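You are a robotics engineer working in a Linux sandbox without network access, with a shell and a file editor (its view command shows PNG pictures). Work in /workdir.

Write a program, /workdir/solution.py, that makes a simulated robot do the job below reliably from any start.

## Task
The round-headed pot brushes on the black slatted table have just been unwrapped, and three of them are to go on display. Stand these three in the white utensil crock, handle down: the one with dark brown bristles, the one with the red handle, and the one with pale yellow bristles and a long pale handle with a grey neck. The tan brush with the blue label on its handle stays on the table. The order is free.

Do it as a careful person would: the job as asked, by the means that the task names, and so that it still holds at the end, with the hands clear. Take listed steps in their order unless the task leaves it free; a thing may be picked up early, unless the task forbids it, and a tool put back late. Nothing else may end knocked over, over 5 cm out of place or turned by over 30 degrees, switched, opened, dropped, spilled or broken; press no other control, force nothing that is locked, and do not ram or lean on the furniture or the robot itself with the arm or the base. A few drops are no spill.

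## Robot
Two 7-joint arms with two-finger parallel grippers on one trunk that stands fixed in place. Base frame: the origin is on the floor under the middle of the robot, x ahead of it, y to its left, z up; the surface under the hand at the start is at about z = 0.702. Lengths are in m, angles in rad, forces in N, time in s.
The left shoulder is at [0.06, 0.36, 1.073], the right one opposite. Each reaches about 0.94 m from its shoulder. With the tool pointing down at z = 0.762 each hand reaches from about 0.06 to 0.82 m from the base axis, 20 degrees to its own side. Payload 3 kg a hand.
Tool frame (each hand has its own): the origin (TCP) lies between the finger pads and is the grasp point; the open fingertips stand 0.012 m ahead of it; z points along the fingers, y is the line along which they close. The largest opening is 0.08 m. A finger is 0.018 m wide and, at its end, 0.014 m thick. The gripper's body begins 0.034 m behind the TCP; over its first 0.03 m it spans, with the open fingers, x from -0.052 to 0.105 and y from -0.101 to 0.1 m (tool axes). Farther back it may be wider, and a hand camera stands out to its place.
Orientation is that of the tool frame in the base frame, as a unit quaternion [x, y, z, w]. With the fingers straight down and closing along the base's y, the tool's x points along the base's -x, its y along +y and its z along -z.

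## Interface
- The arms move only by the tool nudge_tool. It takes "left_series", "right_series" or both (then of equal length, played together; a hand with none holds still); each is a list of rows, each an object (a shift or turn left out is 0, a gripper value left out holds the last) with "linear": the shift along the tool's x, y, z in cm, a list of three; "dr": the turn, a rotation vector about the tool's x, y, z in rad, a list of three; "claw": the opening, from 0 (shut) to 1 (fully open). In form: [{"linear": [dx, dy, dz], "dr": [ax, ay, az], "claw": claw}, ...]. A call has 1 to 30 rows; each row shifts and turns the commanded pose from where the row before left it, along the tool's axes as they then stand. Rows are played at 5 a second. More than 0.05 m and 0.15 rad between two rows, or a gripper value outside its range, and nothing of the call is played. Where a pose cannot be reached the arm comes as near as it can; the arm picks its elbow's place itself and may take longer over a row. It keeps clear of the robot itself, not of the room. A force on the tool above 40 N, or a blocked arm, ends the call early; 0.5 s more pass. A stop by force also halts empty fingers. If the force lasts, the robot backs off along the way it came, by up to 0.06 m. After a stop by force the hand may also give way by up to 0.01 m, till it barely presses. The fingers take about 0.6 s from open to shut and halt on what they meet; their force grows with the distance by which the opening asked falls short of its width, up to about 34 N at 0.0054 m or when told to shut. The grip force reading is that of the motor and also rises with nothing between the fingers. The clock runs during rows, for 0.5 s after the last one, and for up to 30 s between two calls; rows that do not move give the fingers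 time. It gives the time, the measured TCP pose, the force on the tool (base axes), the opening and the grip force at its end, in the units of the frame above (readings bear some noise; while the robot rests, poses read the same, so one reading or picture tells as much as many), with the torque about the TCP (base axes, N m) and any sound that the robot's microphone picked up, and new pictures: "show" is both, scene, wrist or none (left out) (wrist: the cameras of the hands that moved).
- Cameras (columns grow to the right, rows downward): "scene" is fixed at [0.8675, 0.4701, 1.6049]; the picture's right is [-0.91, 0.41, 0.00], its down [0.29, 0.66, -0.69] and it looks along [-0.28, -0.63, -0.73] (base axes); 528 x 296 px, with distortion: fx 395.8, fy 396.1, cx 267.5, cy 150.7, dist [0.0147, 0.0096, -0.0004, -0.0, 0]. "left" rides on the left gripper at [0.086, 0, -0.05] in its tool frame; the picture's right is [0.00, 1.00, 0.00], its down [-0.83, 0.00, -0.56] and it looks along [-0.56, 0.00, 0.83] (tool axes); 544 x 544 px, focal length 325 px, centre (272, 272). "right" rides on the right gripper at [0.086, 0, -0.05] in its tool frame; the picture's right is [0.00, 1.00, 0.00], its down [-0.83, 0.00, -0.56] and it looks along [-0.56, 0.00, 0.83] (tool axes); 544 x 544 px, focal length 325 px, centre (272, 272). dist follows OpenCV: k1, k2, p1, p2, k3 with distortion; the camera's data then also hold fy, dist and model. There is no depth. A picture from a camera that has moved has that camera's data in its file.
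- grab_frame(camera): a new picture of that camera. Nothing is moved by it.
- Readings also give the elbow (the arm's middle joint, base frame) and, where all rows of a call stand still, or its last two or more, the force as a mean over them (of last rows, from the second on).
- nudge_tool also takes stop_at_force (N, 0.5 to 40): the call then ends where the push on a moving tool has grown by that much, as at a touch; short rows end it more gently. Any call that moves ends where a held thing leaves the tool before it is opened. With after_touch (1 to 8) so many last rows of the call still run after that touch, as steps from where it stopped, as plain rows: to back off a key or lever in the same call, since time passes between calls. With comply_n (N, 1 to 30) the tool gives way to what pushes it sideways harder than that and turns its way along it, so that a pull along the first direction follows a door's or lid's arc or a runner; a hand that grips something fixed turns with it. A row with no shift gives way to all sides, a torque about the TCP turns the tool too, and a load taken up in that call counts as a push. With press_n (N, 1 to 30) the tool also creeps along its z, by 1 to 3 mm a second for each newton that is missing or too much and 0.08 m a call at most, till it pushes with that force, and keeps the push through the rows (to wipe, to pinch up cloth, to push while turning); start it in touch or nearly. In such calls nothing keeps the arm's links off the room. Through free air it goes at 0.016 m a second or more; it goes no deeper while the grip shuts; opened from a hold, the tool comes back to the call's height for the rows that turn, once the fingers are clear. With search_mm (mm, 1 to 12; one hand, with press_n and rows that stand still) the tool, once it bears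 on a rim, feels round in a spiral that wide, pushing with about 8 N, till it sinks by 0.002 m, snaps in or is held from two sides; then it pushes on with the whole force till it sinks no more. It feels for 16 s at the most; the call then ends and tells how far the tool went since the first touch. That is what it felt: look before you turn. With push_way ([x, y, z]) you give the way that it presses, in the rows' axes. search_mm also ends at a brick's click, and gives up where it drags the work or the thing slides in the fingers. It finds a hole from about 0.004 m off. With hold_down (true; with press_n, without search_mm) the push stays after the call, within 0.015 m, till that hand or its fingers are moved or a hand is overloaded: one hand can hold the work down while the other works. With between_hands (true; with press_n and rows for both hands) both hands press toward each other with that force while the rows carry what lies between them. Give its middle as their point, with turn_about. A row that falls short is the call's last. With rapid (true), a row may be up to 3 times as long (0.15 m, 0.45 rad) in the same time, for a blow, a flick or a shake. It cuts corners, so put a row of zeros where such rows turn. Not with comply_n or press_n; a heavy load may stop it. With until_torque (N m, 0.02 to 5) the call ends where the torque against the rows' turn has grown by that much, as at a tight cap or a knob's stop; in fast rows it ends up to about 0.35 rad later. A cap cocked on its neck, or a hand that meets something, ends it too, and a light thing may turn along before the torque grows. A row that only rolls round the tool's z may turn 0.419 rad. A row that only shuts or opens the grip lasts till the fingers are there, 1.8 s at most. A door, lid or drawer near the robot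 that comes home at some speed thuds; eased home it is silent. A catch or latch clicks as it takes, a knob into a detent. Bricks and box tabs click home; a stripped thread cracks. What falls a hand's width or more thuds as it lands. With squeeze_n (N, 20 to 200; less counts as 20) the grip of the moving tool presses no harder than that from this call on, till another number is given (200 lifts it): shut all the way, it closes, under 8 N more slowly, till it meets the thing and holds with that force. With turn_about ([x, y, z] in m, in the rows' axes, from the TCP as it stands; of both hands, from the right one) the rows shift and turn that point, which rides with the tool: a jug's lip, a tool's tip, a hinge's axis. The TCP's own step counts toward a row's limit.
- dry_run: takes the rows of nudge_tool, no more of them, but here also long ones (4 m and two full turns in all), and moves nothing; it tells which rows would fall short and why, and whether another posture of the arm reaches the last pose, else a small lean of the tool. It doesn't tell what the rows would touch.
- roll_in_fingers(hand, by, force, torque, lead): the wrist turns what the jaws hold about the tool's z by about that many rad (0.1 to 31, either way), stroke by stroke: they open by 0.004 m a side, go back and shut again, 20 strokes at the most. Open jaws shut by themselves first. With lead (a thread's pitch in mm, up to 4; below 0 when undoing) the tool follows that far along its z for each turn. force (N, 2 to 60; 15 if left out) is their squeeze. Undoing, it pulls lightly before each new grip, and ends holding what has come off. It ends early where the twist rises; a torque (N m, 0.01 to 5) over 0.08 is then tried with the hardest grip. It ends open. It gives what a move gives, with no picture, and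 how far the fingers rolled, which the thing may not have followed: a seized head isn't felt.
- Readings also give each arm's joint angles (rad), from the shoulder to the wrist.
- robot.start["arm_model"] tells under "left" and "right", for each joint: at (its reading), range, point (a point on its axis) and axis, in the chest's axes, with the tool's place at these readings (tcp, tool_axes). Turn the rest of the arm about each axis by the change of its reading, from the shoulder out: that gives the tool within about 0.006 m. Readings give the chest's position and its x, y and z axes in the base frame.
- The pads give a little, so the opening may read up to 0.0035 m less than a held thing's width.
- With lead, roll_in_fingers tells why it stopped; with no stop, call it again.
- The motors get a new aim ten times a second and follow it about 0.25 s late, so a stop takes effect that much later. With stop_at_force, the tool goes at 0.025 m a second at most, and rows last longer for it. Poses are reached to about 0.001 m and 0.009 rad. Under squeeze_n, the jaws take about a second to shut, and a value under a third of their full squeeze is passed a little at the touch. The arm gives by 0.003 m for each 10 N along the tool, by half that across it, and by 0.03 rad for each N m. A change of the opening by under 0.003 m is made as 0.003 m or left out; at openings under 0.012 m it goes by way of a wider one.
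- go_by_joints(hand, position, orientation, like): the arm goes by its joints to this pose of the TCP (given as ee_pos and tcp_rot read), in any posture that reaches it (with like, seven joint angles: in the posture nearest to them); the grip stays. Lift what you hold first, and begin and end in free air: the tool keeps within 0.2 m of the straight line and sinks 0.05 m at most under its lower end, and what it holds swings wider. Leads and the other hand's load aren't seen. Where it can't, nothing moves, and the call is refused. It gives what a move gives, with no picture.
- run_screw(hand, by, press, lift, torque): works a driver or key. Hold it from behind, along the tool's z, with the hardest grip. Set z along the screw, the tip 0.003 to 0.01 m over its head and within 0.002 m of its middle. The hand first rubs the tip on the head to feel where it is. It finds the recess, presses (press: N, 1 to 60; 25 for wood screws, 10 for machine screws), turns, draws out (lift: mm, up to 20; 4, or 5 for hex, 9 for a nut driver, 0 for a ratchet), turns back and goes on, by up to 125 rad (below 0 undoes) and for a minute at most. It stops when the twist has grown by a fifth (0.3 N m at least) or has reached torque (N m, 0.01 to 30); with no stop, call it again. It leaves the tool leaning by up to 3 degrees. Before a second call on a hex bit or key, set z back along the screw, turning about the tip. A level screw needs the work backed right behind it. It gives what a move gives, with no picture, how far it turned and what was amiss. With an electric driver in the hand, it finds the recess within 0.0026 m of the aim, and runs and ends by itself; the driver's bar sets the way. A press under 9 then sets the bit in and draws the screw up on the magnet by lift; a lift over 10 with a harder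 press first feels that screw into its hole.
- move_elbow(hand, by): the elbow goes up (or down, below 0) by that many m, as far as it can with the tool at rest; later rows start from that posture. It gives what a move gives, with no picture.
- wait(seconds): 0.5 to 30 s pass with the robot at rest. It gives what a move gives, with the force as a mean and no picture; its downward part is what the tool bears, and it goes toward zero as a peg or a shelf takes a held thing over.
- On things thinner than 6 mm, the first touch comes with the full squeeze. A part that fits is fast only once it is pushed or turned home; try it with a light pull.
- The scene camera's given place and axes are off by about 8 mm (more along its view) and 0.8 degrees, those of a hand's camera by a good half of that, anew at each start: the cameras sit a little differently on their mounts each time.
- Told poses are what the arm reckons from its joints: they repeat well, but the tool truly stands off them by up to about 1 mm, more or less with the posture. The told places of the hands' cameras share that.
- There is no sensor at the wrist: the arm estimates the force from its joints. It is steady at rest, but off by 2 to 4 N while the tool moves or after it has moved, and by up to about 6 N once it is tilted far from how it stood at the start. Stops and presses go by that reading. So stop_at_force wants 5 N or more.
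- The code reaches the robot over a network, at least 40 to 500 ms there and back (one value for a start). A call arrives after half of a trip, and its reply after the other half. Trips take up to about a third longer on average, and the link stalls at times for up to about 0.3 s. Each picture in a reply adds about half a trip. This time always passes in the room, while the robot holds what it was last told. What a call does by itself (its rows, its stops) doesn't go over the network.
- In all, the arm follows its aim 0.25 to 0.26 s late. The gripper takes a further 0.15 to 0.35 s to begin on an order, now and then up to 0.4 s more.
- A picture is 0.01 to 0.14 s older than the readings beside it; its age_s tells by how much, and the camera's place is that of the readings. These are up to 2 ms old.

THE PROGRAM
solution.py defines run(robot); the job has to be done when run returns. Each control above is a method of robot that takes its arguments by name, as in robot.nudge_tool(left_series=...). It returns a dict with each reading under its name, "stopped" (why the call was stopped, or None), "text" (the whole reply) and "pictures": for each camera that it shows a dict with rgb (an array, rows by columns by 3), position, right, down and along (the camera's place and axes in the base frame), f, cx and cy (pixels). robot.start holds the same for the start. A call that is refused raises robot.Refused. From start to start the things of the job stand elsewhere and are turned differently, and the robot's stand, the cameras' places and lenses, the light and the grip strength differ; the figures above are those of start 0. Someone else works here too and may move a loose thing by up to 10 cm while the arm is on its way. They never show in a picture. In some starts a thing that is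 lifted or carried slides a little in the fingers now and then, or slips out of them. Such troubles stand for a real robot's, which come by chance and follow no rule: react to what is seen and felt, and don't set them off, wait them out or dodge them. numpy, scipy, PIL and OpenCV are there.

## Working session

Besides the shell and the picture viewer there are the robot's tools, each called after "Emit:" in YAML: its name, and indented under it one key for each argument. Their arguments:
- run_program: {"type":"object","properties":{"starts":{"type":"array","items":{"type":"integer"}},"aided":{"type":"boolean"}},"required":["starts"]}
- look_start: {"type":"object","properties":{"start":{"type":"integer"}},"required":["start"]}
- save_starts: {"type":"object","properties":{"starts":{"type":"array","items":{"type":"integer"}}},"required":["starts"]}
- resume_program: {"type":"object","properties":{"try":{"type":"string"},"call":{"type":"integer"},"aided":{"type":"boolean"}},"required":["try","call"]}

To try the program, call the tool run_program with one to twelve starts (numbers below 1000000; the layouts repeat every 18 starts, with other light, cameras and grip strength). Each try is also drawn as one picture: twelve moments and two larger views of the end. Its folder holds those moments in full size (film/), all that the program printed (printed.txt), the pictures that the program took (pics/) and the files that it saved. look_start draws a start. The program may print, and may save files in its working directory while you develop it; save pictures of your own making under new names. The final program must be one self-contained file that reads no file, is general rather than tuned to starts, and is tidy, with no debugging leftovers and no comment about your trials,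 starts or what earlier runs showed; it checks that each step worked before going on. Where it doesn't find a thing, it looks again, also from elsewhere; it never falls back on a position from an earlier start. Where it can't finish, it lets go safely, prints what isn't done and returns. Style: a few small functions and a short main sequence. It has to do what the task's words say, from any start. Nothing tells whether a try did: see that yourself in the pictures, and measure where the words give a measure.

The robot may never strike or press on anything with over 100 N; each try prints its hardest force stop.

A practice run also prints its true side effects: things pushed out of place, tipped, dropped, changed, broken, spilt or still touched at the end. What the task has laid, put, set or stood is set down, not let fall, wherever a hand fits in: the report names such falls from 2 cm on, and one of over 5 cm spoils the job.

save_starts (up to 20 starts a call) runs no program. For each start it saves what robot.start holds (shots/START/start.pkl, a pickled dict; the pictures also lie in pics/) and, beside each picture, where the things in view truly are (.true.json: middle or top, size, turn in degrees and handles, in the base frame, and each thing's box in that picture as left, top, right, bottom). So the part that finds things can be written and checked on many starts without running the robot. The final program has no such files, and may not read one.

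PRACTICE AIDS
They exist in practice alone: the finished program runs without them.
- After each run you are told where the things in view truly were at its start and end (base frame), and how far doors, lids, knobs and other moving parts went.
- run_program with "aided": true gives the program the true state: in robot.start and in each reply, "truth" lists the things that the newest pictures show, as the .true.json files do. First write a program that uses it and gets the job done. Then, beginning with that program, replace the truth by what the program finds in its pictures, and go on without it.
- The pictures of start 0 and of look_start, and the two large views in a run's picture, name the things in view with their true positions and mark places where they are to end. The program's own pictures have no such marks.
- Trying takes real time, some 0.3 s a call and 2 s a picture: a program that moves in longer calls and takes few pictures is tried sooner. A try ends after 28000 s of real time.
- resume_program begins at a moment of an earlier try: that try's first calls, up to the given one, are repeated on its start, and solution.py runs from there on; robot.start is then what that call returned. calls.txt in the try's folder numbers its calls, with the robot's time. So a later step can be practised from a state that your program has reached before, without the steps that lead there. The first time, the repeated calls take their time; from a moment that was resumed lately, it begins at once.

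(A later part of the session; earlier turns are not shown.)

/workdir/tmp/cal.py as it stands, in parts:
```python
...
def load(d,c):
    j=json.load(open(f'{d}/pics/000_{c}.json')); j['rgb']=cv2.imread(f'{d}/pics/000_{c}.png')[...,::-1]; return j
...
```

```bash
cd /workdir && ls -la . src tmp runs | head -120 && cat src/a_head.py src/b_see.py
```

```text
.:
total 60
drwxr-xr-x  8 agent agent 4096 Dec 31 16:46 .
drwxr-xr-x 22 root  root  4096 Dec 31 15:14 ..
-rw-r--r--  1 agent agent 2411 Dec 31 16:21 base.py
-rw-r--r--  1 agent agent  775 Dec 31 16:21 ex1.py
-rw-r--r--  1 agent agent 2676 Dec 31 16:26 ex2.py
-rw-r--r--  1 agent agent 3099 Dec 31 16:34 ex3.py
-rw-r--r--  1 agent agent 1303 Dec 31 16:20 kin.py
drwxr-xr-x  2 agent agent 4096 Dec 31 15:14 pics
drwxr-xr-x 12 agent agent 4096 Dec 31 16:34 runs
drwxr-xr-x 20 agent agent 4096 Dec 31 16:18 shots
-rw-r--r--  1 agent agent 6813 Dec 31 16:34 solution.py
drwxr-xr-x  2 agent agent 4096 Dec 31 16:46 src
drwxr-xr-x  3 agent agent 4096 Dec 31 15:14 start0
drwxr-xr-x  2 agent agent 4096 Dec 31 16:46 tmp

runs:
total 48
drwxr-xr-x 12 agent agent 4096 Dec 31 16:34 .
drwxr-xr-x  8 agent agent 4096 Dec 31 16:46 ..
drwxr-xr-x  4 agent agent 4096 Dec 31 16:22 002_start0
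drwxr-xr-x  4 agent agent 4096 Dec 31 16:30 003_start0
drwxr-xr-x  4 agent agent 4096 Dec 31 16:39 004_start108
drwxr-xr-x  4 agent agent 4096 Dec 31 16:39 004_start126
drwxr-xr-x  4 agent agent 4096 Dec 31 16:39 004_start144
drwxr-xr-x  4 agent agent 4096 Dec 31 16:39 004_start18
drwxr-xr-x  4 agent agent 4096 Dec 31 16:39 004_start36
drwxr-xr-x  4 agent agent 4096 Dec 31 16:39 004_start54
drwxr-xr-x  4 agent agent 4096 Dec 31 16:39 004_start72
drwxr-xr-x  4 agent agent 4096 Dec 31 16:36 004_start90

src:
total 20
drwxr-xr-x 2 agent agent 4096 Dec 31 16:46 .
drwxr-xr-x 8 agent agent 4096 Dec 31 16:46 ..
-rw-r--r-- 1 agent agent 3718 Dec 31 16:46 a_head.py
-rw-r--r-- 1 agent agent 7750 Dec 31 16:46 b_see.py

tmp:
total 204420
drwxr-xr-x 2 agent agent      4096 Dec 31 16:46 .
drwxr-xr-x 8 agent agent      4096 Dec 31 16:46 ..
-rw-r--r-- 1 agent agent      2429 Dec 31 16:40 cal.py
-rw-r--r-- 1 agent agent      1909 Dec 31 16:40 cal2.py
-rw-r--r-- 1 agent agent       869 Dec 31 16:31 col.py
-rw-r--r-- 1 agent agent       895 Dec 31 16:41 col2.py
-rw-r--r-- 1 agent agent      2141 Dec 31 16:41 col3.py
-rw-r--r-- 1 agent agent      1532 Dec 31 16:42 col4.py
-rw-r--r-- 1 agent agent   2500284 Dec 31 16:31 f.png
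-rw-r--r-- 1 agent agent      1046 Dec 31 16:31 gt.py
-rw-r--r-- 1 agent agent       630 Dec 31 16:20 k1.py
-rw-r--r-- 1 agent agent      1270 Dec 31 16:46 lib.py
-rw-r--r-- 1 agent agent   5632940 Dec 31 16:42 m.png
-rw-r--r-- 1 agent agent       514 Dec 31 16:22 mlog.py
-rw-r--r-- 1 agent agent       366 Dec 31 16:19 mont.py
-rw-r--r-- 1 agent agent       366 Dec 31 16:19 mont2.py
-rw-r--r-- 1 agent agent 187863531 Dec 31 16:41 pics.pkl
-rw-r--r-- 1 agent agent   2920932 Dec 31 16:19 right0.png
-rw-r--r-- 1 agent agent   2816751 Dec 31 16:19 right1.png
-rw-r--r-- 1 agent agent   2867201 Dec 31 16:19 right2.png
-rw-r--r-- 1 agent agent   2241737 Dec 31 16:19 scene0.png
-rw-r--r-- 1 agent agent   2325552 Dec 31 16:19 scene1.png
-rw-r--r-- 1 agent agent       618 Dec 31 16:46 t1.py
-rw-r--r-- 1 agent agent       611 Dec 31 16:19 tr.py
-rw-r--r-- 1 agent agent      1584 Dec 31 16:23 tri.py
-rw-r--r-- 1 agent agent     57616 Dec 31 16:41 z.png
-rw-r--r-- 1 agent agent       680 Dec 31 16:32 z.py
"""Stand three pot brushes, handle down, in the utensil crock.

One hand lifts a brush by its handle and offers the head to the other, which takes it by
its faces, lowers it into the crock until the handle touches the bottom, and lets go.
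A pose is a pair (position, rotation matrix). A brush's pose has its origin in the middle
of the head, x from the handle to the head and z across the head's faces.
"""
from collections import namedtuple
from itertools import product

import cv2
import numpy as np
from scipy.spatial.transform import Rotation

Brush = namedtuple("Brush", "name bristles handle neck end tip radius")
# neck, end, tip: from the middle of the head to the handle's two ends and to its hanging ring.
# The brushes on top of the heap come first; the short one needs the crock's whole mouth.
BRUSHES = [Brush("dark brown", "brown", "wood", 0.043, 0.135, 0.135, 0.0103),
           Brush("pale yellow", "yellow", "wood", 0.067, 0.209, 0.229, 0.0087),
           Brush("red-handled", "olive", "red", 0.042, 0.175, 0.195, 0.0092)]
HEAD_RING, HEAD_TUBE = 0.023, 0.017
TABLE = 0.702
CROCK_RADIUS, CROCK_WALL, CROCK_FLOOR, CROCK_RIM = 0.0615, 0.008, TABLE + 0.007, TABLE + 0.16

# Hue in degrees, saturation and brightness, each as a range, in logarithmic colour.
COLOURS = {"wood": ((35, 76), (0.07, 0.36), (4.0, 9.0)),
           "red": ((-20, 28), (0.35, 9.0), (2.8, 9.0)),
           "brown": ((30, 68), (0.27, 9.0), (0.0, 4.3)),
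           "yellow": ((79, 120), (0.12, 0.50), (3.9, 9.0)),
           "olive": ((75, 105), (0.33, 9.0), (3.2, 9.0)),
           "white": ((-999, 999), (-9.0, 0.16), (4.15, 9.0)),
           "black": ((-999, 999), (-9.0, 0.2), (0.0, 4.1))}

X, Y, UP = np.eye(3)
RNG = np.random.default_rng(0)


class Setback(Exception):
    """A step did not work; the brush is to be looked for and tried again."""


# ---------------------------------------------------------------- geometry

def unit(v):
    return v / np.maximum(np.linalg.norm(v, axis=-1, keepdims=True), 1e-9)


def across(v, axis):
    """The direction of v's part at right angles to a unit axis."""
    return unit(v - np.sum(v * axis, axis=-1, keepdims=True) * axis)


def turn(vector):
    return Rotation.from_rotvec(vector).as_matrix()


def frame(x, z):
    """The rotation with this x axis, and its z axis as near to z as may be."""
    x = unit(x)
    z = across(z, x)
    return np.stack([x, np.cross(z, x), z], axis=-1)


def level(angle):
    return np.stack([np.cos(angle), np.sin(angle), 0 * angle], axis=-1)


def circle(count):
    return level(np.arange(count) * 2 * np.pi / count)


def grid(*axes):
    return np.stack(np.meshgrid(*axes), axis=-1).reshape(-1, len(axes))


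def compose(a, b):
    return a[0] + a[1] @ b[0], a[1] @ b[1]


def invert(a):
    return -a[1].T @ a[0], a[1].T


def maximise(score, spread, rounds=14, count=500):
    """Cross-entropy search round zero; score(samples, gap) is judged ever more finely."""
    mean, cover = np.zeros(len(spread)), np.diag(np.square(spread))
    for gap in np.geomspace(0.005, 0.001, rounds):
        samples = RNG.multivariate_normal(mean, cover, count)
        samples[0] = mean
        best = samples[np.argsort(-score(samples, gap))[:count // 16]]
        cover = 0.25 * cover + 0.75 * (best - mean).T @ (best - mean) / len(best)
        mean = best.mean(axis=0)
    return mean


def peaks(places, scores, count, apart):
    """The indices of the best scores whose places lie apart from each other."""
    found, scores = [], scores.copy()
    while len(found) < count and scores.max() > -np.inf:
        found.append(scores.argmax())
        scores[np.linalg.norm(places - places[found[-1]], axis=1) < apart] = -np.inf
    return found


# ---------------------------------------------------------------- seeing

def within(values, limits, soft):
    return np.clip(np.minimum(values - limits[0], limits[1] - values) / soft + 0.5, 0, 1)


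def colour_maps(rgb):
    """For each named colour, how well each pixel has it; and the brightness."""
    log = np.log(cv2.GaussianBlur(rgb.astype(np.float32), (0, 0), 0.8) + 6)
    light = log.mean(axis=2)
    tint = log[..., :2] - log[..., 1:]
    tint -= np.median(tint[np.linalg.norm(tint, axis=2) < 0.16], axis=0) + np.float32([0, 0.01])
    hue, depth = np.degrees(np.arctan2(tint[..., 1], tint[..., 0])), np.linalg.norm(tint, axis=2)
    maps = {name: within(hue, hues, 16) * within(depth, depths, 0.09) * within(light, lights, 0.5)
            for name, (hues, depths, lights) in COLOURS.items()}
    return dict(maps, light=light)


class View:
    """A picture that can be read at points in space."""

    def __init__(self, picture, mount_error=np.zeros(3)):
        self.axes = np.column_stack([picture["right"], picture["down"], picture["along"]])
        self.eye = picture["position"] + self.axes @ mount_error
        self.focal = np.array([picture["f"], picture.get("fy", picture["f"])])
        self.centre = np.array([picture["cx"], picture["cy"]])
        self.bulge = picture.get("dist", [0, 0])[:2]
        self.maps = colour_maps(picture["rgb"])

    def read(self, name, points):
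        """The map's values at an array (n, m, 3) of points; 0 outside the picture."""
        local = (points - self.eye) @ self.axes
        flat = np.clip(local[..., :2] / np.maximum(local[..., 2:], 1e-4), -3, 3)
        r2 = np.sum(flat ** 2, axis=-1, keepdims=True)
        pixels = flat * (1 + self.bulge[0] * r2 + self.bulge[1] * r2 ** 2) * self.focal + self.centre
        return cv2.remap(self.maps[name], pixels.astype(np.float32), None, cv2.INTER_LINEAR)

    def step(self, name, points, outward):
        """By how much the map falls across an outline."""
        return self.read(name, points - outward) - self.read(name, points + outward)


def mount_error(picture, tool, opening):
    """Where a hand's camera truly sits, in its own axes, from the edges of the dark finger pads."""
    view = View(picture)
    side = np.linspace([0.009, 0.0092, 0.009], [0.009, 0.0092, -0.005], 14)
    base = np.linspace([0.0085, 0.008, -0.0055], [-0.0085, 0.008, -0.0055], 14)
    edge = np.vstack([side, base]) + Y * opening / 2
    edges = np.vstack([edge, edge * [1, -1, 1]])
    inward = -np.sign(edges[:, 1:2]) * tool[1][:, 1]
    edges = tool[0] + edges @ tool[1].T
    error = np.zeros(3)
    for reach, gap in ((0.015, 0.0008), (0.002, 0.0003)):
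        errors = error + grid(*[np.linspace(-reach, reach, 31)] * 3)
        contrast = view.step("light", edges - errors[:, None], inward * gap)
        error = errors[np.tanh(contrast / 0.5).mean(axis=1).argmax()]
    return view.axes.T @ error


def head_score(brush, view, places, turns, gap):
    """How well the picture shows this brush's head at each of these poses."""
    place, normal = places[:, None], turns[:, None, :, 2]
    ray = unit(place - view.eye)
    outward = across(circle(20) @ view.axes.T, ray)
    ring = place + HEAD_RING * across(outward, normal)
    outline = view.step(brush.bristles, ring + HEAD_TUBE * outward, outward * (gap + 0.003))
    return 0.7 * outline.mean(axis=1) + 0.3 * view.read(brush.bristles, ring).mean(axis=1)


def handle_score(brush, view, places, turns, gap):
    """How well the picture shows the handle's two sides and its end at each of these poses."""
    place, axis = places[:, None], turns[:, None, :, 0]
    middle = place - np.linspace(brush.neck + 0.004, brush.end - 0.004, 14)[:, None] * axis
    side = unit(np.cross(axis, middle - view.eye))
    sides = sum(view.step(brush.handle, middle + way * brush.radius, way * gap) for way in (side, -side))
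    end = place - brush.end * axis
    ray = unit(end - view.eye)
    outward = across(-axis, ray)
    tip = view.step(brush.handle, end + brush.radius * outward * np.abs(np.sum(ray * axis, -1, keepdims=True)),
                    outward * 1.5 * gap)
    return 0.425 * sides.mean(axis=1) + 0.15 * tip[:, 0]


def brush_score(brush, views, places, turns, gap):
    return sum(head_score(brush, view, places, turns, gap) + handle_score(brush, view, places, turns, gap)
               for view in views) / (2 * len(views))


def match(score, brush, views, pose):
    return score(brush, views, pose[0][None], pose[1][None], 0.003)[0]


def fit_brush(brush, views, pose, spread, pivot=0.0):
    """The pose near this one that best fits the views. It may shift along, and turn about, its own
    axes by about `spread`; it turns about the point `pivot` down the handle."""
    def moved(changes):
        turns = pose[1] @ turn(changes[:, 3:])
        return pose[0] + (changes[:, :3] - pivot * X) @ pose[1].T + pivot * turns[:, :, 0], turns

    def score(changes, gap):
        return brush_score(brush, views, *moved(changes), gap) - 0.004 * np.sum((changes / spread) ** 2, axis=1)

    places, turns = moved(maximise(score, spread)[None])
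    return places[0], turns[0]


def spot_brush(brush, view):
    """The likeliest pose of a brush lying on the table in one view, and how well it fits."""
    places = grid(np.arange(0.1, 1.15, 0.012), np.arange(-0.95, 0.95, 0.012), [TABLE + 0.035])
    heads = head_score(brush, view, places, np.eye(3)[None], 0.006)
    near = places[peaks(places, heads, 12, 0.02)]
    places = np.concatenate([near + (view.eye - near) * rise / (view.eye[2] - TABLE) for rise in (-0.017, 0, 0.02)])
    slopes = (places[:, 2] - TABLE - 0.011) / brush.end
    turns = frame((circle(120) + slopes[:, None, None] * UP).reshape(-1, 3), UP)
    places = np.repeat(places, 120, axis=0)
    scores = brush_score(brush, [view], places, turns, 0.006)
    poses = [fit_brush(brush, [view], (places[i], turns[i]), [0.006, 0.006, 0.004, 0.1, 0.03, 0.05], brush.end / 2)
             for i in peaks(places - brush.end * turns[:, :, 0], scores, 3, 0.015)]
    return max(((match(brush_score, brush, [view], pose), pose) for pose in poses), key=lambda found: found[0])


def crock_score(view, places, gap):
    """How well the picture shows the white crock with the middle of its rim at each of these places."""
    place, radial = places[:, None], circle(36)
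    rim = view.read("light", place + (CROCK_RADIUS - CROCK_WALL / 2) * radial)
    bright = sum(np.tanh((rim - view.read("light", place + radius * radial)) / 0.3)
                 for radius in (CROCK_RADIUS + gap, CROCK_RADIUS - CROCK_WALL - gap))
    middle = place - np.linspace(0, CROCK_RIM - TABLE, 6)[:, None] * UP
    side = unit(np.cross(UP, middle - view.eye))
    far = unit((place - view.eye) * [1, 1, 0])
    arc = unit(far + np.linspace(-1.5, 1.5, 7)[:, None] * side[:, :1])
    outline = [view.step("white", centre + way * CROCK_RADIUS, way * 2 * gap)
               for centre, way in ((middle, side), (middle, -side), (place, arc), (middle[:, -1:], -arc))]
    filled = view.read("white", place + (CROCK_RADIUS - 0.006) * radial)
    return (0.25 * bright.mean(axis=1) + 0.5 * np.hstack(outline).mean(axis=1)) * filled.mean(axis=1)


def spot_crock(view):
    """The likeliest place of the crock's rim in one view, and how well it fits."""
    places = grid(np.arange(0.1, 1.1, 0.008), np.arange(-0.9, 0.9, 0.008), [CROCK_RIM])
    found = []
    for place in places[peaks(places, crock_score(view, places, 0.006), 4, 0.02)]:
        shift = maximise(lambda shifts, gap: crock_score(view, place + shifts, gap + 0.001), [0.006, 0.006, 1e-6], 8, 160)
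        found.append((crock_score(view, (place + shift)[None], 0.003)[0], place + shift))
    return max(found, key=lambda one: one[0])
```

```bash
cd /workdir && cat kin.py base.py ex3.py; cat tmp/lib.py tmp/t1.py tmp/gt.py tmp/mlog.py
```

```text
import numpy as np
from scipy.spatial.transform import Rotation as Rot
class Arm:
    def __init__(s, model, chest):
        s.at=np.array(model['at']); s.lim=np.array(model['range'])
        s.pt=np.array(model['point'])+chest; s.ax=np.array(model['axis']); s.ax/=np.linalg.norm(s.ax,axis=1)[:,None]
        s.tcp=np.array(model['tcp'])+chest; s.R=Rot.from_matrix(np.array(model['tool_axes']).T).as_matrix()
        s.K=[np.array([[0,-a[2],a[1]],[a[2],0,-a[0]],[-a[1],a[0],0]]) for a in s.ax]
    def fk(s,q):
        R=np.eye(3);t=np.zeros(3);P=[];A=[]
        for i in range(7):
            P.append(R@s.pt[i]+t);A.append(R@s.ax[i])
            d=q[i]-s.at[i];K=s.K[i]
            Ri=np.eye(3)+np.sin(d)*K+(1-np.cos(d))*K@K
            t=t+R@(s.pt[i]-Ri@s.pt[i]);R=R@Ri
        return R@s.tcp+t,R@s.R,np.array(P),np.array(A)
    def ik(s,p,R,q0,it=80,m=0.03):
        q=np.array(q0,float)
        for _ in range(it):
            p1,R1,P,A=s.fk(q)
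            e=np.r_[p-p1,0.3*Rot.from_matrix(R@R1.T).as_rotvec()]
            if np.linalg.norm(e)<2e-4: return q,True
            J=np.vstack([np.cross(A,p1-P).T,0.3*A.T])
            dq=J.T@np.linalg.solve(J@J.T+1e-4*np.eye(6),e)
            dq*=min(1,0.4/np.abs(dq).max())
            q=np.clip(q+dq,s.lim[:,0]+m,s.lim[:,1]-m)
        return q,False
import pickle, time
import cv2
np.set_printoptions(precision=4,suppress=True,linewidth=200)
def unit(v):
    v=np.asarray(v,float); return v/np.linalg.norm(v)
def frame(z,x):
    z=unit(z); x=unit(np.asarray(x,float)-np.dot(x,z)*z); return np.c_[x,np.cross(z,x),z]
CAMP=np.array([0.086,0,-0.05]); CAMR=frame([-0.56,0,0.828],[0,1,0])
class Bot:
    def __init__(s,robot):
        s.r=robot; s.now=robot.start; s.log=[]
        import os
        am=robot.start.get('arm_model')
        s.arm={h:Arm(am[h],np.array(robot.start['chest position'])) for h in ('left','right')} if am else None
    def pose(s,h):
        return np.array(s.now[h+'_ee_pos']),Rot.from_quat(s.now[h+'_tcp_rot']).as_matrix()
    def q(s,h): return np.array(s.now[h+'_joint angles'])
    def go(s,h,p,R=None,claw=None,step=0.04,turn=0.12,**kw):
        p0,R0=s.pose(h)
        R=R0 if R is None else R
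        w=Rot.from_matrix(R0.T@R).as_rotvec()
        n=int(max(1,np.ceil(np.linalg.norm(p-p0)/step),np.ceil(np.linalg.norm(w)/turn)))
        rows=[]
        for i in range(n):
            Ri=R0@Rot.from_rotvec(w*i/n).as_matrix()
            row={'linear':(100*Ri.T@(p-p0)/n).tolist(),'dr':(w/n).tolist()}
            if claw is not None: row['claw']=claw
            rows.append(row)
        for k in range(0,n,30):
            s.now=s.r.nudge_tool(**{h+'_series':rows[k:k+30]},**kw)
            if s.now['stopped']: break
        p1,R1=s.pose(h)
        print('go',h,p,'err',p1-p,round(np.linalg.norm(Rot.from_matrix(R1@R.T).as_rotvec()),4),'stop',s.now['stopped'],'F',s.now[h+'_wrist_force'],'w',s.now[h+'_grip_width'],'t',s.now['clock'],'q',s.q(h))
    def joints(s,h,p,R,like=None):
        kw={} if like is None else {'like':list(map(float,like))}
        s.now=s.r.go_by_joints(hand=h,position=list(map(float,p)),orientation=Rot.from_matrix(R).as_quat().tolist(),**kw)
        p1,R1=s.pose(h)
        print('joints',h,p,'err',p1-p,round(np.linalg.norm(Rot.from_matrix(R1@R.T).as_rotvec()),4),'stop',s.now['stopped'],'t',s.now['clock'],'q',s.q(h))
    def snap(s,c,tag=''):
        r=s.r.grab_frame(camera=c)
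        s.log.append((tag,c,r))
        return r['pictures'][c]
    def save(s):
        pickle.dump(s.log,open('log.pkl','wb'))
def look_pose(target,dirn,dist,down):
    z=unit(dirn); y=unit(np.asarray(down,float)-np.dot(down,z)*z); C=np.c_[np.cross(y,z),y,z]
    R=C@CAMR.T
    return np.asarray(target)-dist*z-R@CAMP,R
def rot(ax,deg): return Rot.from_rotvec(unit(ax)*np.radians(deg)).as_matrix()
DOWN=np.diag([-1.,1,-1]); Z=np.array([0,0,1.])
NAT=np.array([0.2,0.2,0.1,1.9,0,1.05,0.3])
def claw(b,h,w,**kw):
    b.now=b.r.nudge_tool(**{h+'_series':[{'claw':w/0.08}]*3},**kw)
    print('claw',h,w,b.now[h+'_grip_width'],b.now[h+'_grip_force'],b.now[h+'_wrist_force'],b.now['stopped'],b.now['clock'])
def truth(b,n):
    for t in b.log[-1][2]['truth']:
        if n in t['name'] or 'crock' in t['name']: print('   ',t['name'],t['centre'],t.get('yaw'),t.get('tilt'))
def J(b,h,p,R):
    q,ok=b.arm[h].ik(p,R,NAT,it=200)
    b.joints(h,p,R,q); print('   like',q,ok,b.now[h+'_grip_width'])
def one(b,name,end,head,s,lean,azim,tipoff,mouth,tipl,crock):
    A,B='right','left'
    u=unit(head-end); sh=np.linalg.norm(head-end)
    g=end+s*u; yaw=np.degrees(np.arctan2(u[1],u[0]))
    R=rot(Z,yaw)@rot([0,1,0],-lean)@DOWN
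    print('=====',name)
    J(b,B,np.array([0.4,0.45,1.15]),DOWN)
    J(b,A,np.r_[g[:2]-0.08*u[:2],0.92],R); b.snap(A,'far'); truth(b,name)
    b.go(A,g-0.05*R[:,2],R,claw=0.45); b.snap(A,'pre'); truth(b,name)
    b.go(A,g-0.002*R[:,2],R,stop_at_force=8)
    claw(b,A,0)
    if b.now[A+'_grip_width']<0.01: claw(b,A,0.04); b.go(A,g-0.2*R[:,2],R); return
    pA,RA=b.pose(A)
    ul=RA.T@u; hl=RA.T@(head-pA); nl=unit(np.array([0,0,1.])-ul[2]*ul)
    b.go(A,g-0.08*R[:,2],R,step=0.02)
    b.go(A,np.r_[g[:2]-0.1*u[:2],0.93],R)
    H=np.array([0.62,-0.08,1.0])
    uw=unit([0,1,1]); nw=unit([0,1,-1])
    RA=frame(nw,uw)@frame(nl,ul).T
    RB=frame(-uw,[-1,0,0])
    J(b,A,H-RA@hl,RA)
    J(b,B,H+0.12*uw,RB); claw(b,B,0.08)
    b.snap(B,'offer'); truth(b,name); b.snap(A,'offer')
    if b.now[A+'_grip_width']<0.01: print(b.now['text']); b.snap('scene'); truth(b,name); claw(b,A,0.08); return
    b.go(B,H+0.022*uw,RB,stop_at_force=8)
    claw(b,B,0)
    claw(b,A,0.06)
    pA,RA=b.pose(A)
    b.go(A,pA-0.1*RA[:,2],RA); b.snap(A,'given'); truth(b,name)
    J(b,A,np.array([0.4,-0.45,1.15]),DOWN)
    L=0.022+sh+tipl
    e=rot(Z,azim)[:,0]
    tip=np.r_[crock,0.715]+tipoff*e; m=np.r_[crock,0.862]+mouth*e
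    ax=unit(m-tip)
    x=np.cross(e,Z); x=x if x[0]<0 else -x
    RB=frame(-ax,x)
    b.go(B,np.r_[H[:2],0.9+L+0.02],RB)
    b.go(B,m+(L+0.05)*ax,RB); b.snap(B,'over'); truth(b,name)
    if b.now[B+'_grip_width']<0.01: print(b.now['text']); b.snap('scene'); truth(b,name); claw(b,B,0.08); return
    b.go(B,tip+(L+0.03)*ax,RB,stop_at_force=10)
    b.go(B,tip+(L-0.012)*ax,RB,stop_at_force=5,step=0.003); print(b.pose(B)[0]+L*b.pose(B)[1][:,2])
    claw(b,B,0.045)
    pB,RB=b.pose(B)
    b.go(B,pB+0.15*Z,RB); b.snap(B,'done'); truth(b,'pot brush')
def run(robot):
    b=Bot(robot)
    c=np.array([0.476,-0.051])
    try:
        one(b,'coir',np.array([0.7514,-0.0524,0.7212]),np.array([0.8778,-0.0138,0.7555]),0.06,15,90,-0.008,0.012,0,c)
        one(b,'nylon',np.array([0.6881,-0.1089,0.7142]),np.array([0.8912,-0.0991,0.7604]),0.115,13,215,0.01,0.033,0.02,c)
        one(b,'red',np.array([0.7147,-0.0855,0.7128]),np.array([0.878,-0.022,0.719]),0.07,5,330,0.01,0.033,0.02,c)
    finally: b.save()
import sys,pickle,time;sys.path.insert(0,'/workdir/tmp')
import gt
exec(open('/workdir/src/a_head.py').read()+open('/workdir/src/b_see.py').read())
np.set_printoptions(precision=3,suppress=True,linewidth=200)
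def px(v,P):
    l=(np.asarray(P)-v.eye)@v.axes;return l[...,:2]/np.maximum(l[...,2:],1e-3)*v.focal+v.centre
def poly(im,v,P,c,closed=False): cv2.polylines(im,[np.clip(px(v,P)*8,-1e5,1e5).astype(np.int32)],closed,c,1,cv2.LINE_AA,3)
def draw(im,v,b,pose,c=(0,255,0)):
    p,R=pose;ray=unit(p-v.eye);o=across(circle(30)@v.axes.T,ray)
    poly(im,v,p+HEAD_RING*across(o,R[:,2])+HEAD_TUBE*o,c,True)
    m=p-np.linspace(b.neck,b.end,8)[:,None]*R[:,0];s=unit(np.cross(R[:,0],m-v.eye))*b.radius
    poly(im,v,np.vstack([m+s,(m-s)[::-1]]),c,True)
def drawc(im,v,p,c=(255,0,255)):
    poly(im,v,p+CROCK_RADIUS*circle(40),c,True);poly(im,v,p+CROCK_RADIUS*circle(40)-.16*UP,c,True)
def sheet(ims,n,path='/workdir/tmp/m.png',k=1):
    o=[]
    for im in ims:
        t=np.zeros((544,544,3),np.uint8);t[:im.shape[0],:im.shape[1]]=im if im.ndim==3 else np.dstack([im]*3);o.append(t)
    while len(o)%n:o.append(o[0]*0)
    m=np.vstack([np.hstack(o[i:i+n]) for i in range(0,len(o),n)])
    cv2.imwrite(path,cv2.resize(m,None,fx=k,fy=k,interpolation=cv2.INTER_AREA)[...,::-1])
from lib import *
pics=pickle.load(open('tmp/pics.pkl','rb'))
t0=time.time()
for s,t,p in pics:
    if t not in('start','scene','far0') : continue
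    H,c=gt.heap(s);v=View(p);out=f'{s:3d} {t:5s}'
    for b,k in zip(BRUSHES,['coir','nylon','red']):
        q,(P,R)=spot_brush(b,v);out+=f' | {q:.2f} h{1000*np.linalg.norm(P-H[k][1]):4.0f} e{1000*np.linalg.norm(P-b.end*R[:,0]-H[k][0]):4.0f}'
    q,P=spot_crock(v);uv=gt.proj(p,np.r_[c[:2],.862]);vis=(uv>0).all() and uv[0]<p['rgb'].shape[1] and uv[1]<p['rgb'].shape[0]
    print(out,f'| crock {q:.2f} {1000*np.linalg.norm(P[:2]-c[:2]):4.0f}',vis)
print(time.time()-t0)
import json,pickle,numpy as np,cv2
from scipy.spatial.transform import Rotation as Rot
def unit(v): return v/np.linalg.norm(v)
H0={'coir':([0.7514,-0.0524,0.7212],[0.8778,-0.0138,0.7555]),'nylon':([0.6881,-0.1089,0.7142],[0.8912,-0.0991,0.7604]),
'red':([0.7147,-0.0855,0.7128],[0.878,-0.022,0.719]),'sisal':([0.7108,-0.1311,0.7157],[0.886,-0.104,0.727])}
def truth(s):
    T={}
    for c in ['scene','left','right']:
        for t in json.load(open(f'/workdir/shots/{s}/pics/000_{c}.true.json'))['things']: T[t['name']]=t
    return T
def heap(s):
    T=truth(s%18); t=T['coir pot brush']
    R=Rot.from_euler('z',t['yaw']-16,degrees=True).as_matrix()
    return {k:[R@(np.array(p)-[0.827,-0.029,0.746])+t['centre'] for p in v] for k,v in H0.items()},np.array(T['utensil crock']['centre'])
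def proj(p,X):
    d=np.asarray(X)-p['position'];z=d@p['along'];x=d@p['right']/z;y=d@p['down']/z
    if 'dist' in p:
        r=x*x+y*y;k=1+p['dist'][0]*r+p['dist'][1]*r*r;x=x*k;y=y*k
    return np.stack([p['cx']+p['f']*x,p['cy']+p.get('fy',p['f'])*y],-1)
import pickle,cv2,numpy as np,sys,glob
d=sys.argv[1]
fs=sorted(glob.glob(d+'/pics/*.png'))
sel=[int(a) for a in sys.argv[2:]] or range(len(fs))
ims=[]
for i in sel:
    im=cv2.imread(fs[i]); o=np.zeros((544,544,3),np.uint8); o[:im.shape[0],:im.shape[1]]=im[:544,:544]
    cv2.putText(o,f'{i} '+fs[i].split('/')[-1],(5,20),0,0.6,(0,255,255),2); ims.append(o)
while len(ims)%3: ims.append(np.zeros_like(ims[0]))
cv2.imwrite('tmp/m.png',np.vstack([np.hstack(ims[i:i+3]) for i in range(0,len(ims),3)]))
print(len(fs))
```

```bash
cd /workdir && ls runs/004_start18 runs/004_start18/pics runs/004_start18/film; python3 tmp/mlog.py runs/004_start18 3 4 5 6 7 8 9; cat runs/004_start18/calls.txt | head -50; python3 -c "
import pickle
s=pickle.load(open('shots/0/start.pkl','rb'))
print(s.keys()); print(s['arm_model']['right']); print(s['text'])
"
```

```text
runs/004_start18:
calls.txt
film
film.png
log.pkl
pics
printed.txt
solution.py

runs/004_start18/film:
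00_0s.png
01_13s.png
02_29s.png
03_51s.png
04_63s.png
05_74s.png
06_89s.png
07_101s.png
08_118s.png
09_142s.png
10_160s.png
11_180s.png

runs/004_start18/pics:
000_left.json
000_left.png
000_right.json
000_right.png
000_scene.json
000_scene.png
003_right.json
003_right.png
006_right.json
006_right.png
016_left.json
016_left.png
017_right.json
017_right.png
024_right.json
024_right.png
029_left.json
029_left.png
036_left.json
036_left.png
040_right.json
040_right.png
042_right.json
042_right.png
053_left.json
053_left.png
054_right.json
054_right.png
061_right.json
061_right.png
066_left.json
066_left.png
073_left.json
073_left.png
076_right.json
076_right.png
079_right.json
079_right.png
089_left.json
089_left.png
090_right.json
090_right.png
096_right.json
096_right.png
101_left.json
101_left.png
107_left.json
107_left.png
24
1 2.3 s go_by_joints
2 4.2 s go_by_joints
3 4.5 s grab_frame
4 6.4 s nudge_tool
5 6.8 s grab_frame
6 9.7 s nudge_tool
7 11.4 s nudge_tool
8 13.0 s nudge_tool
9 14.8 s nudge_tool
10 19.0 s go_by_joints
11 21.6 s go_by_joints
12 23.1 s nudge_tool
13 23.4 s grab_frame
14 23.9 s grab_frame
15 28.8 s nudge_tool
16 30.9 s nudge_tool
17 33.0 s nudge_tool
18 34.4 s nudge_tool
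19 34.8 s grab_frame
20 38.5 s go_by_joints
21 40.5 s nudge_tool
22 42.5 s nudge_tool
23 42.8 s grab_frame
24 50.5 s nudge_tool
25 53.6 s nudge_tool
26 55.3 s nudge_tool
27 56.9 s nudge_tool
28 57.2 s grab_frame
29 59.8 s go_by_joints
30 62.8 s go_by_joints
31 63.2 s grab_frame
32 65.1 s nudge_tool
33 65.4 s grab_frame
34 68.3 s nudge_tool
35 70.5 s nudge_tool
36 72.4 s nudge_tool
37 74.0 s nudge_tool
38 78.6 s go_by_joints
39 81.0 s go_by_joints
40 82.9 s nudge_tool
41 83.2 s grab_frame
42 83.6 s grab_frame
43 88.5 s nudge_tool
44 90.5 s nudge_tool
45 92.6 s nudge_tool
46 94.0 s nudge_tool
47 94.4 s grab_frame
48 98.2 s go_by_joints
49 101.3 s nudge_tool
50 103.3 s nudge_tool
dict_keys(['stopped', 'text', 'clock', 'left_ee_pos', 'left_tcp_rot', 'left_wrist_force', 'left_wrist_torque', 'left_grip_width', 'left_grip_force', 'left_joint angles', 'left_elbow', 'right_ee_pos', 'right_tcp_rot', 'right_wrist_force', 'right_wrist_torque', 'right_grip_width', 'right_grip_force', 'right_joint angles', 'right_elbow', 'chest position', 'chest axes', 'pictures', 'arm_model'])
{'at': [0.16406, -0.22986, 0.12863, 2.1855, 0.03142, 1.18508, 0.27698], 'range': [[-2.86234, 2.86234], [-1.72788, 1.72788], [-2.86234, 2.86234], [0.10472, 3.03687], [-2.86234, 2.86234], [-0.57596, 3.12414], [-3.64774, 2.07694]], 'point': [[0.06, -0.36, 0.0], [0.06, -0.36, 0.0], [-0.011, -0.3718, 0.3077], [0.0658, -0.3483, 0.3263], [0.4371, -0.2399, 0.258], [0.4371, -0.2399, 0.258], [0.5217, -0.2158, 0.1509]], 'axis': [[0.0, 0.0, 1.0], [-0.1633, 0.9866, 0.0], [-0.2248, -0.0372, 0.9737], [-0.2851, 0.958, -0.0292], [0.8908, 0.2536, -0.377], [-0.2739, 0.9618, -0.0001], [-0.0007, -0.0003, -1.0]], 'slides': [False, False, False, False, False, False, False], 'tcp': [0.5216, -0.2158, 0.0509], 'tool_axes': [[-1.0, -0.0004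, 0.0007], [-0.0004, 1.0, -0.0003], [-0.0007, -0.0003, -1.0]]}
clock: 0.0
left_ee_pos: [0.4931, 0.172, 1.073]
left_tcp_rot: [0.0, 1.0, 0.0, -0.001]
left_wrist_force: [0.0, 0.0, 0.0]
left_wrist_torque: [0.0, 0.0, 0.0]
left_grip_width: 0.0799
left_grip_force: 0.0
left_joint angles: [0.286, -0.225, 0.119, 2.314, 0.03, 1.052, 0.386]
left_elbow: [0.066, 0.348, 1.3991]
right_ee_pos: [0.5217, -0.2159, 1.1239]
right_tcp_rot: [0.0, 1.0, 0.0, 0.0]
right_wrist_force: [0.0, 0.0, 0.0]
right_wrist_torque: [0.0, 0.0, 0.0]
right_grip_width: 0.0799
right_grip_force: 0.0
right_joint angles: [0.164, -0.23, 0.129, 2.185, 0.031, 1.185, 0.278]
right_elbow: [0.0661, -0.3479, 1.3991]
chest position: [0.0001, 0.0, 1.073]
chest axes: [[1.0, -0.0002, 0.0], [0.0002, 1.0, 0.0], [0.0, 0.0, 1.0]]
```

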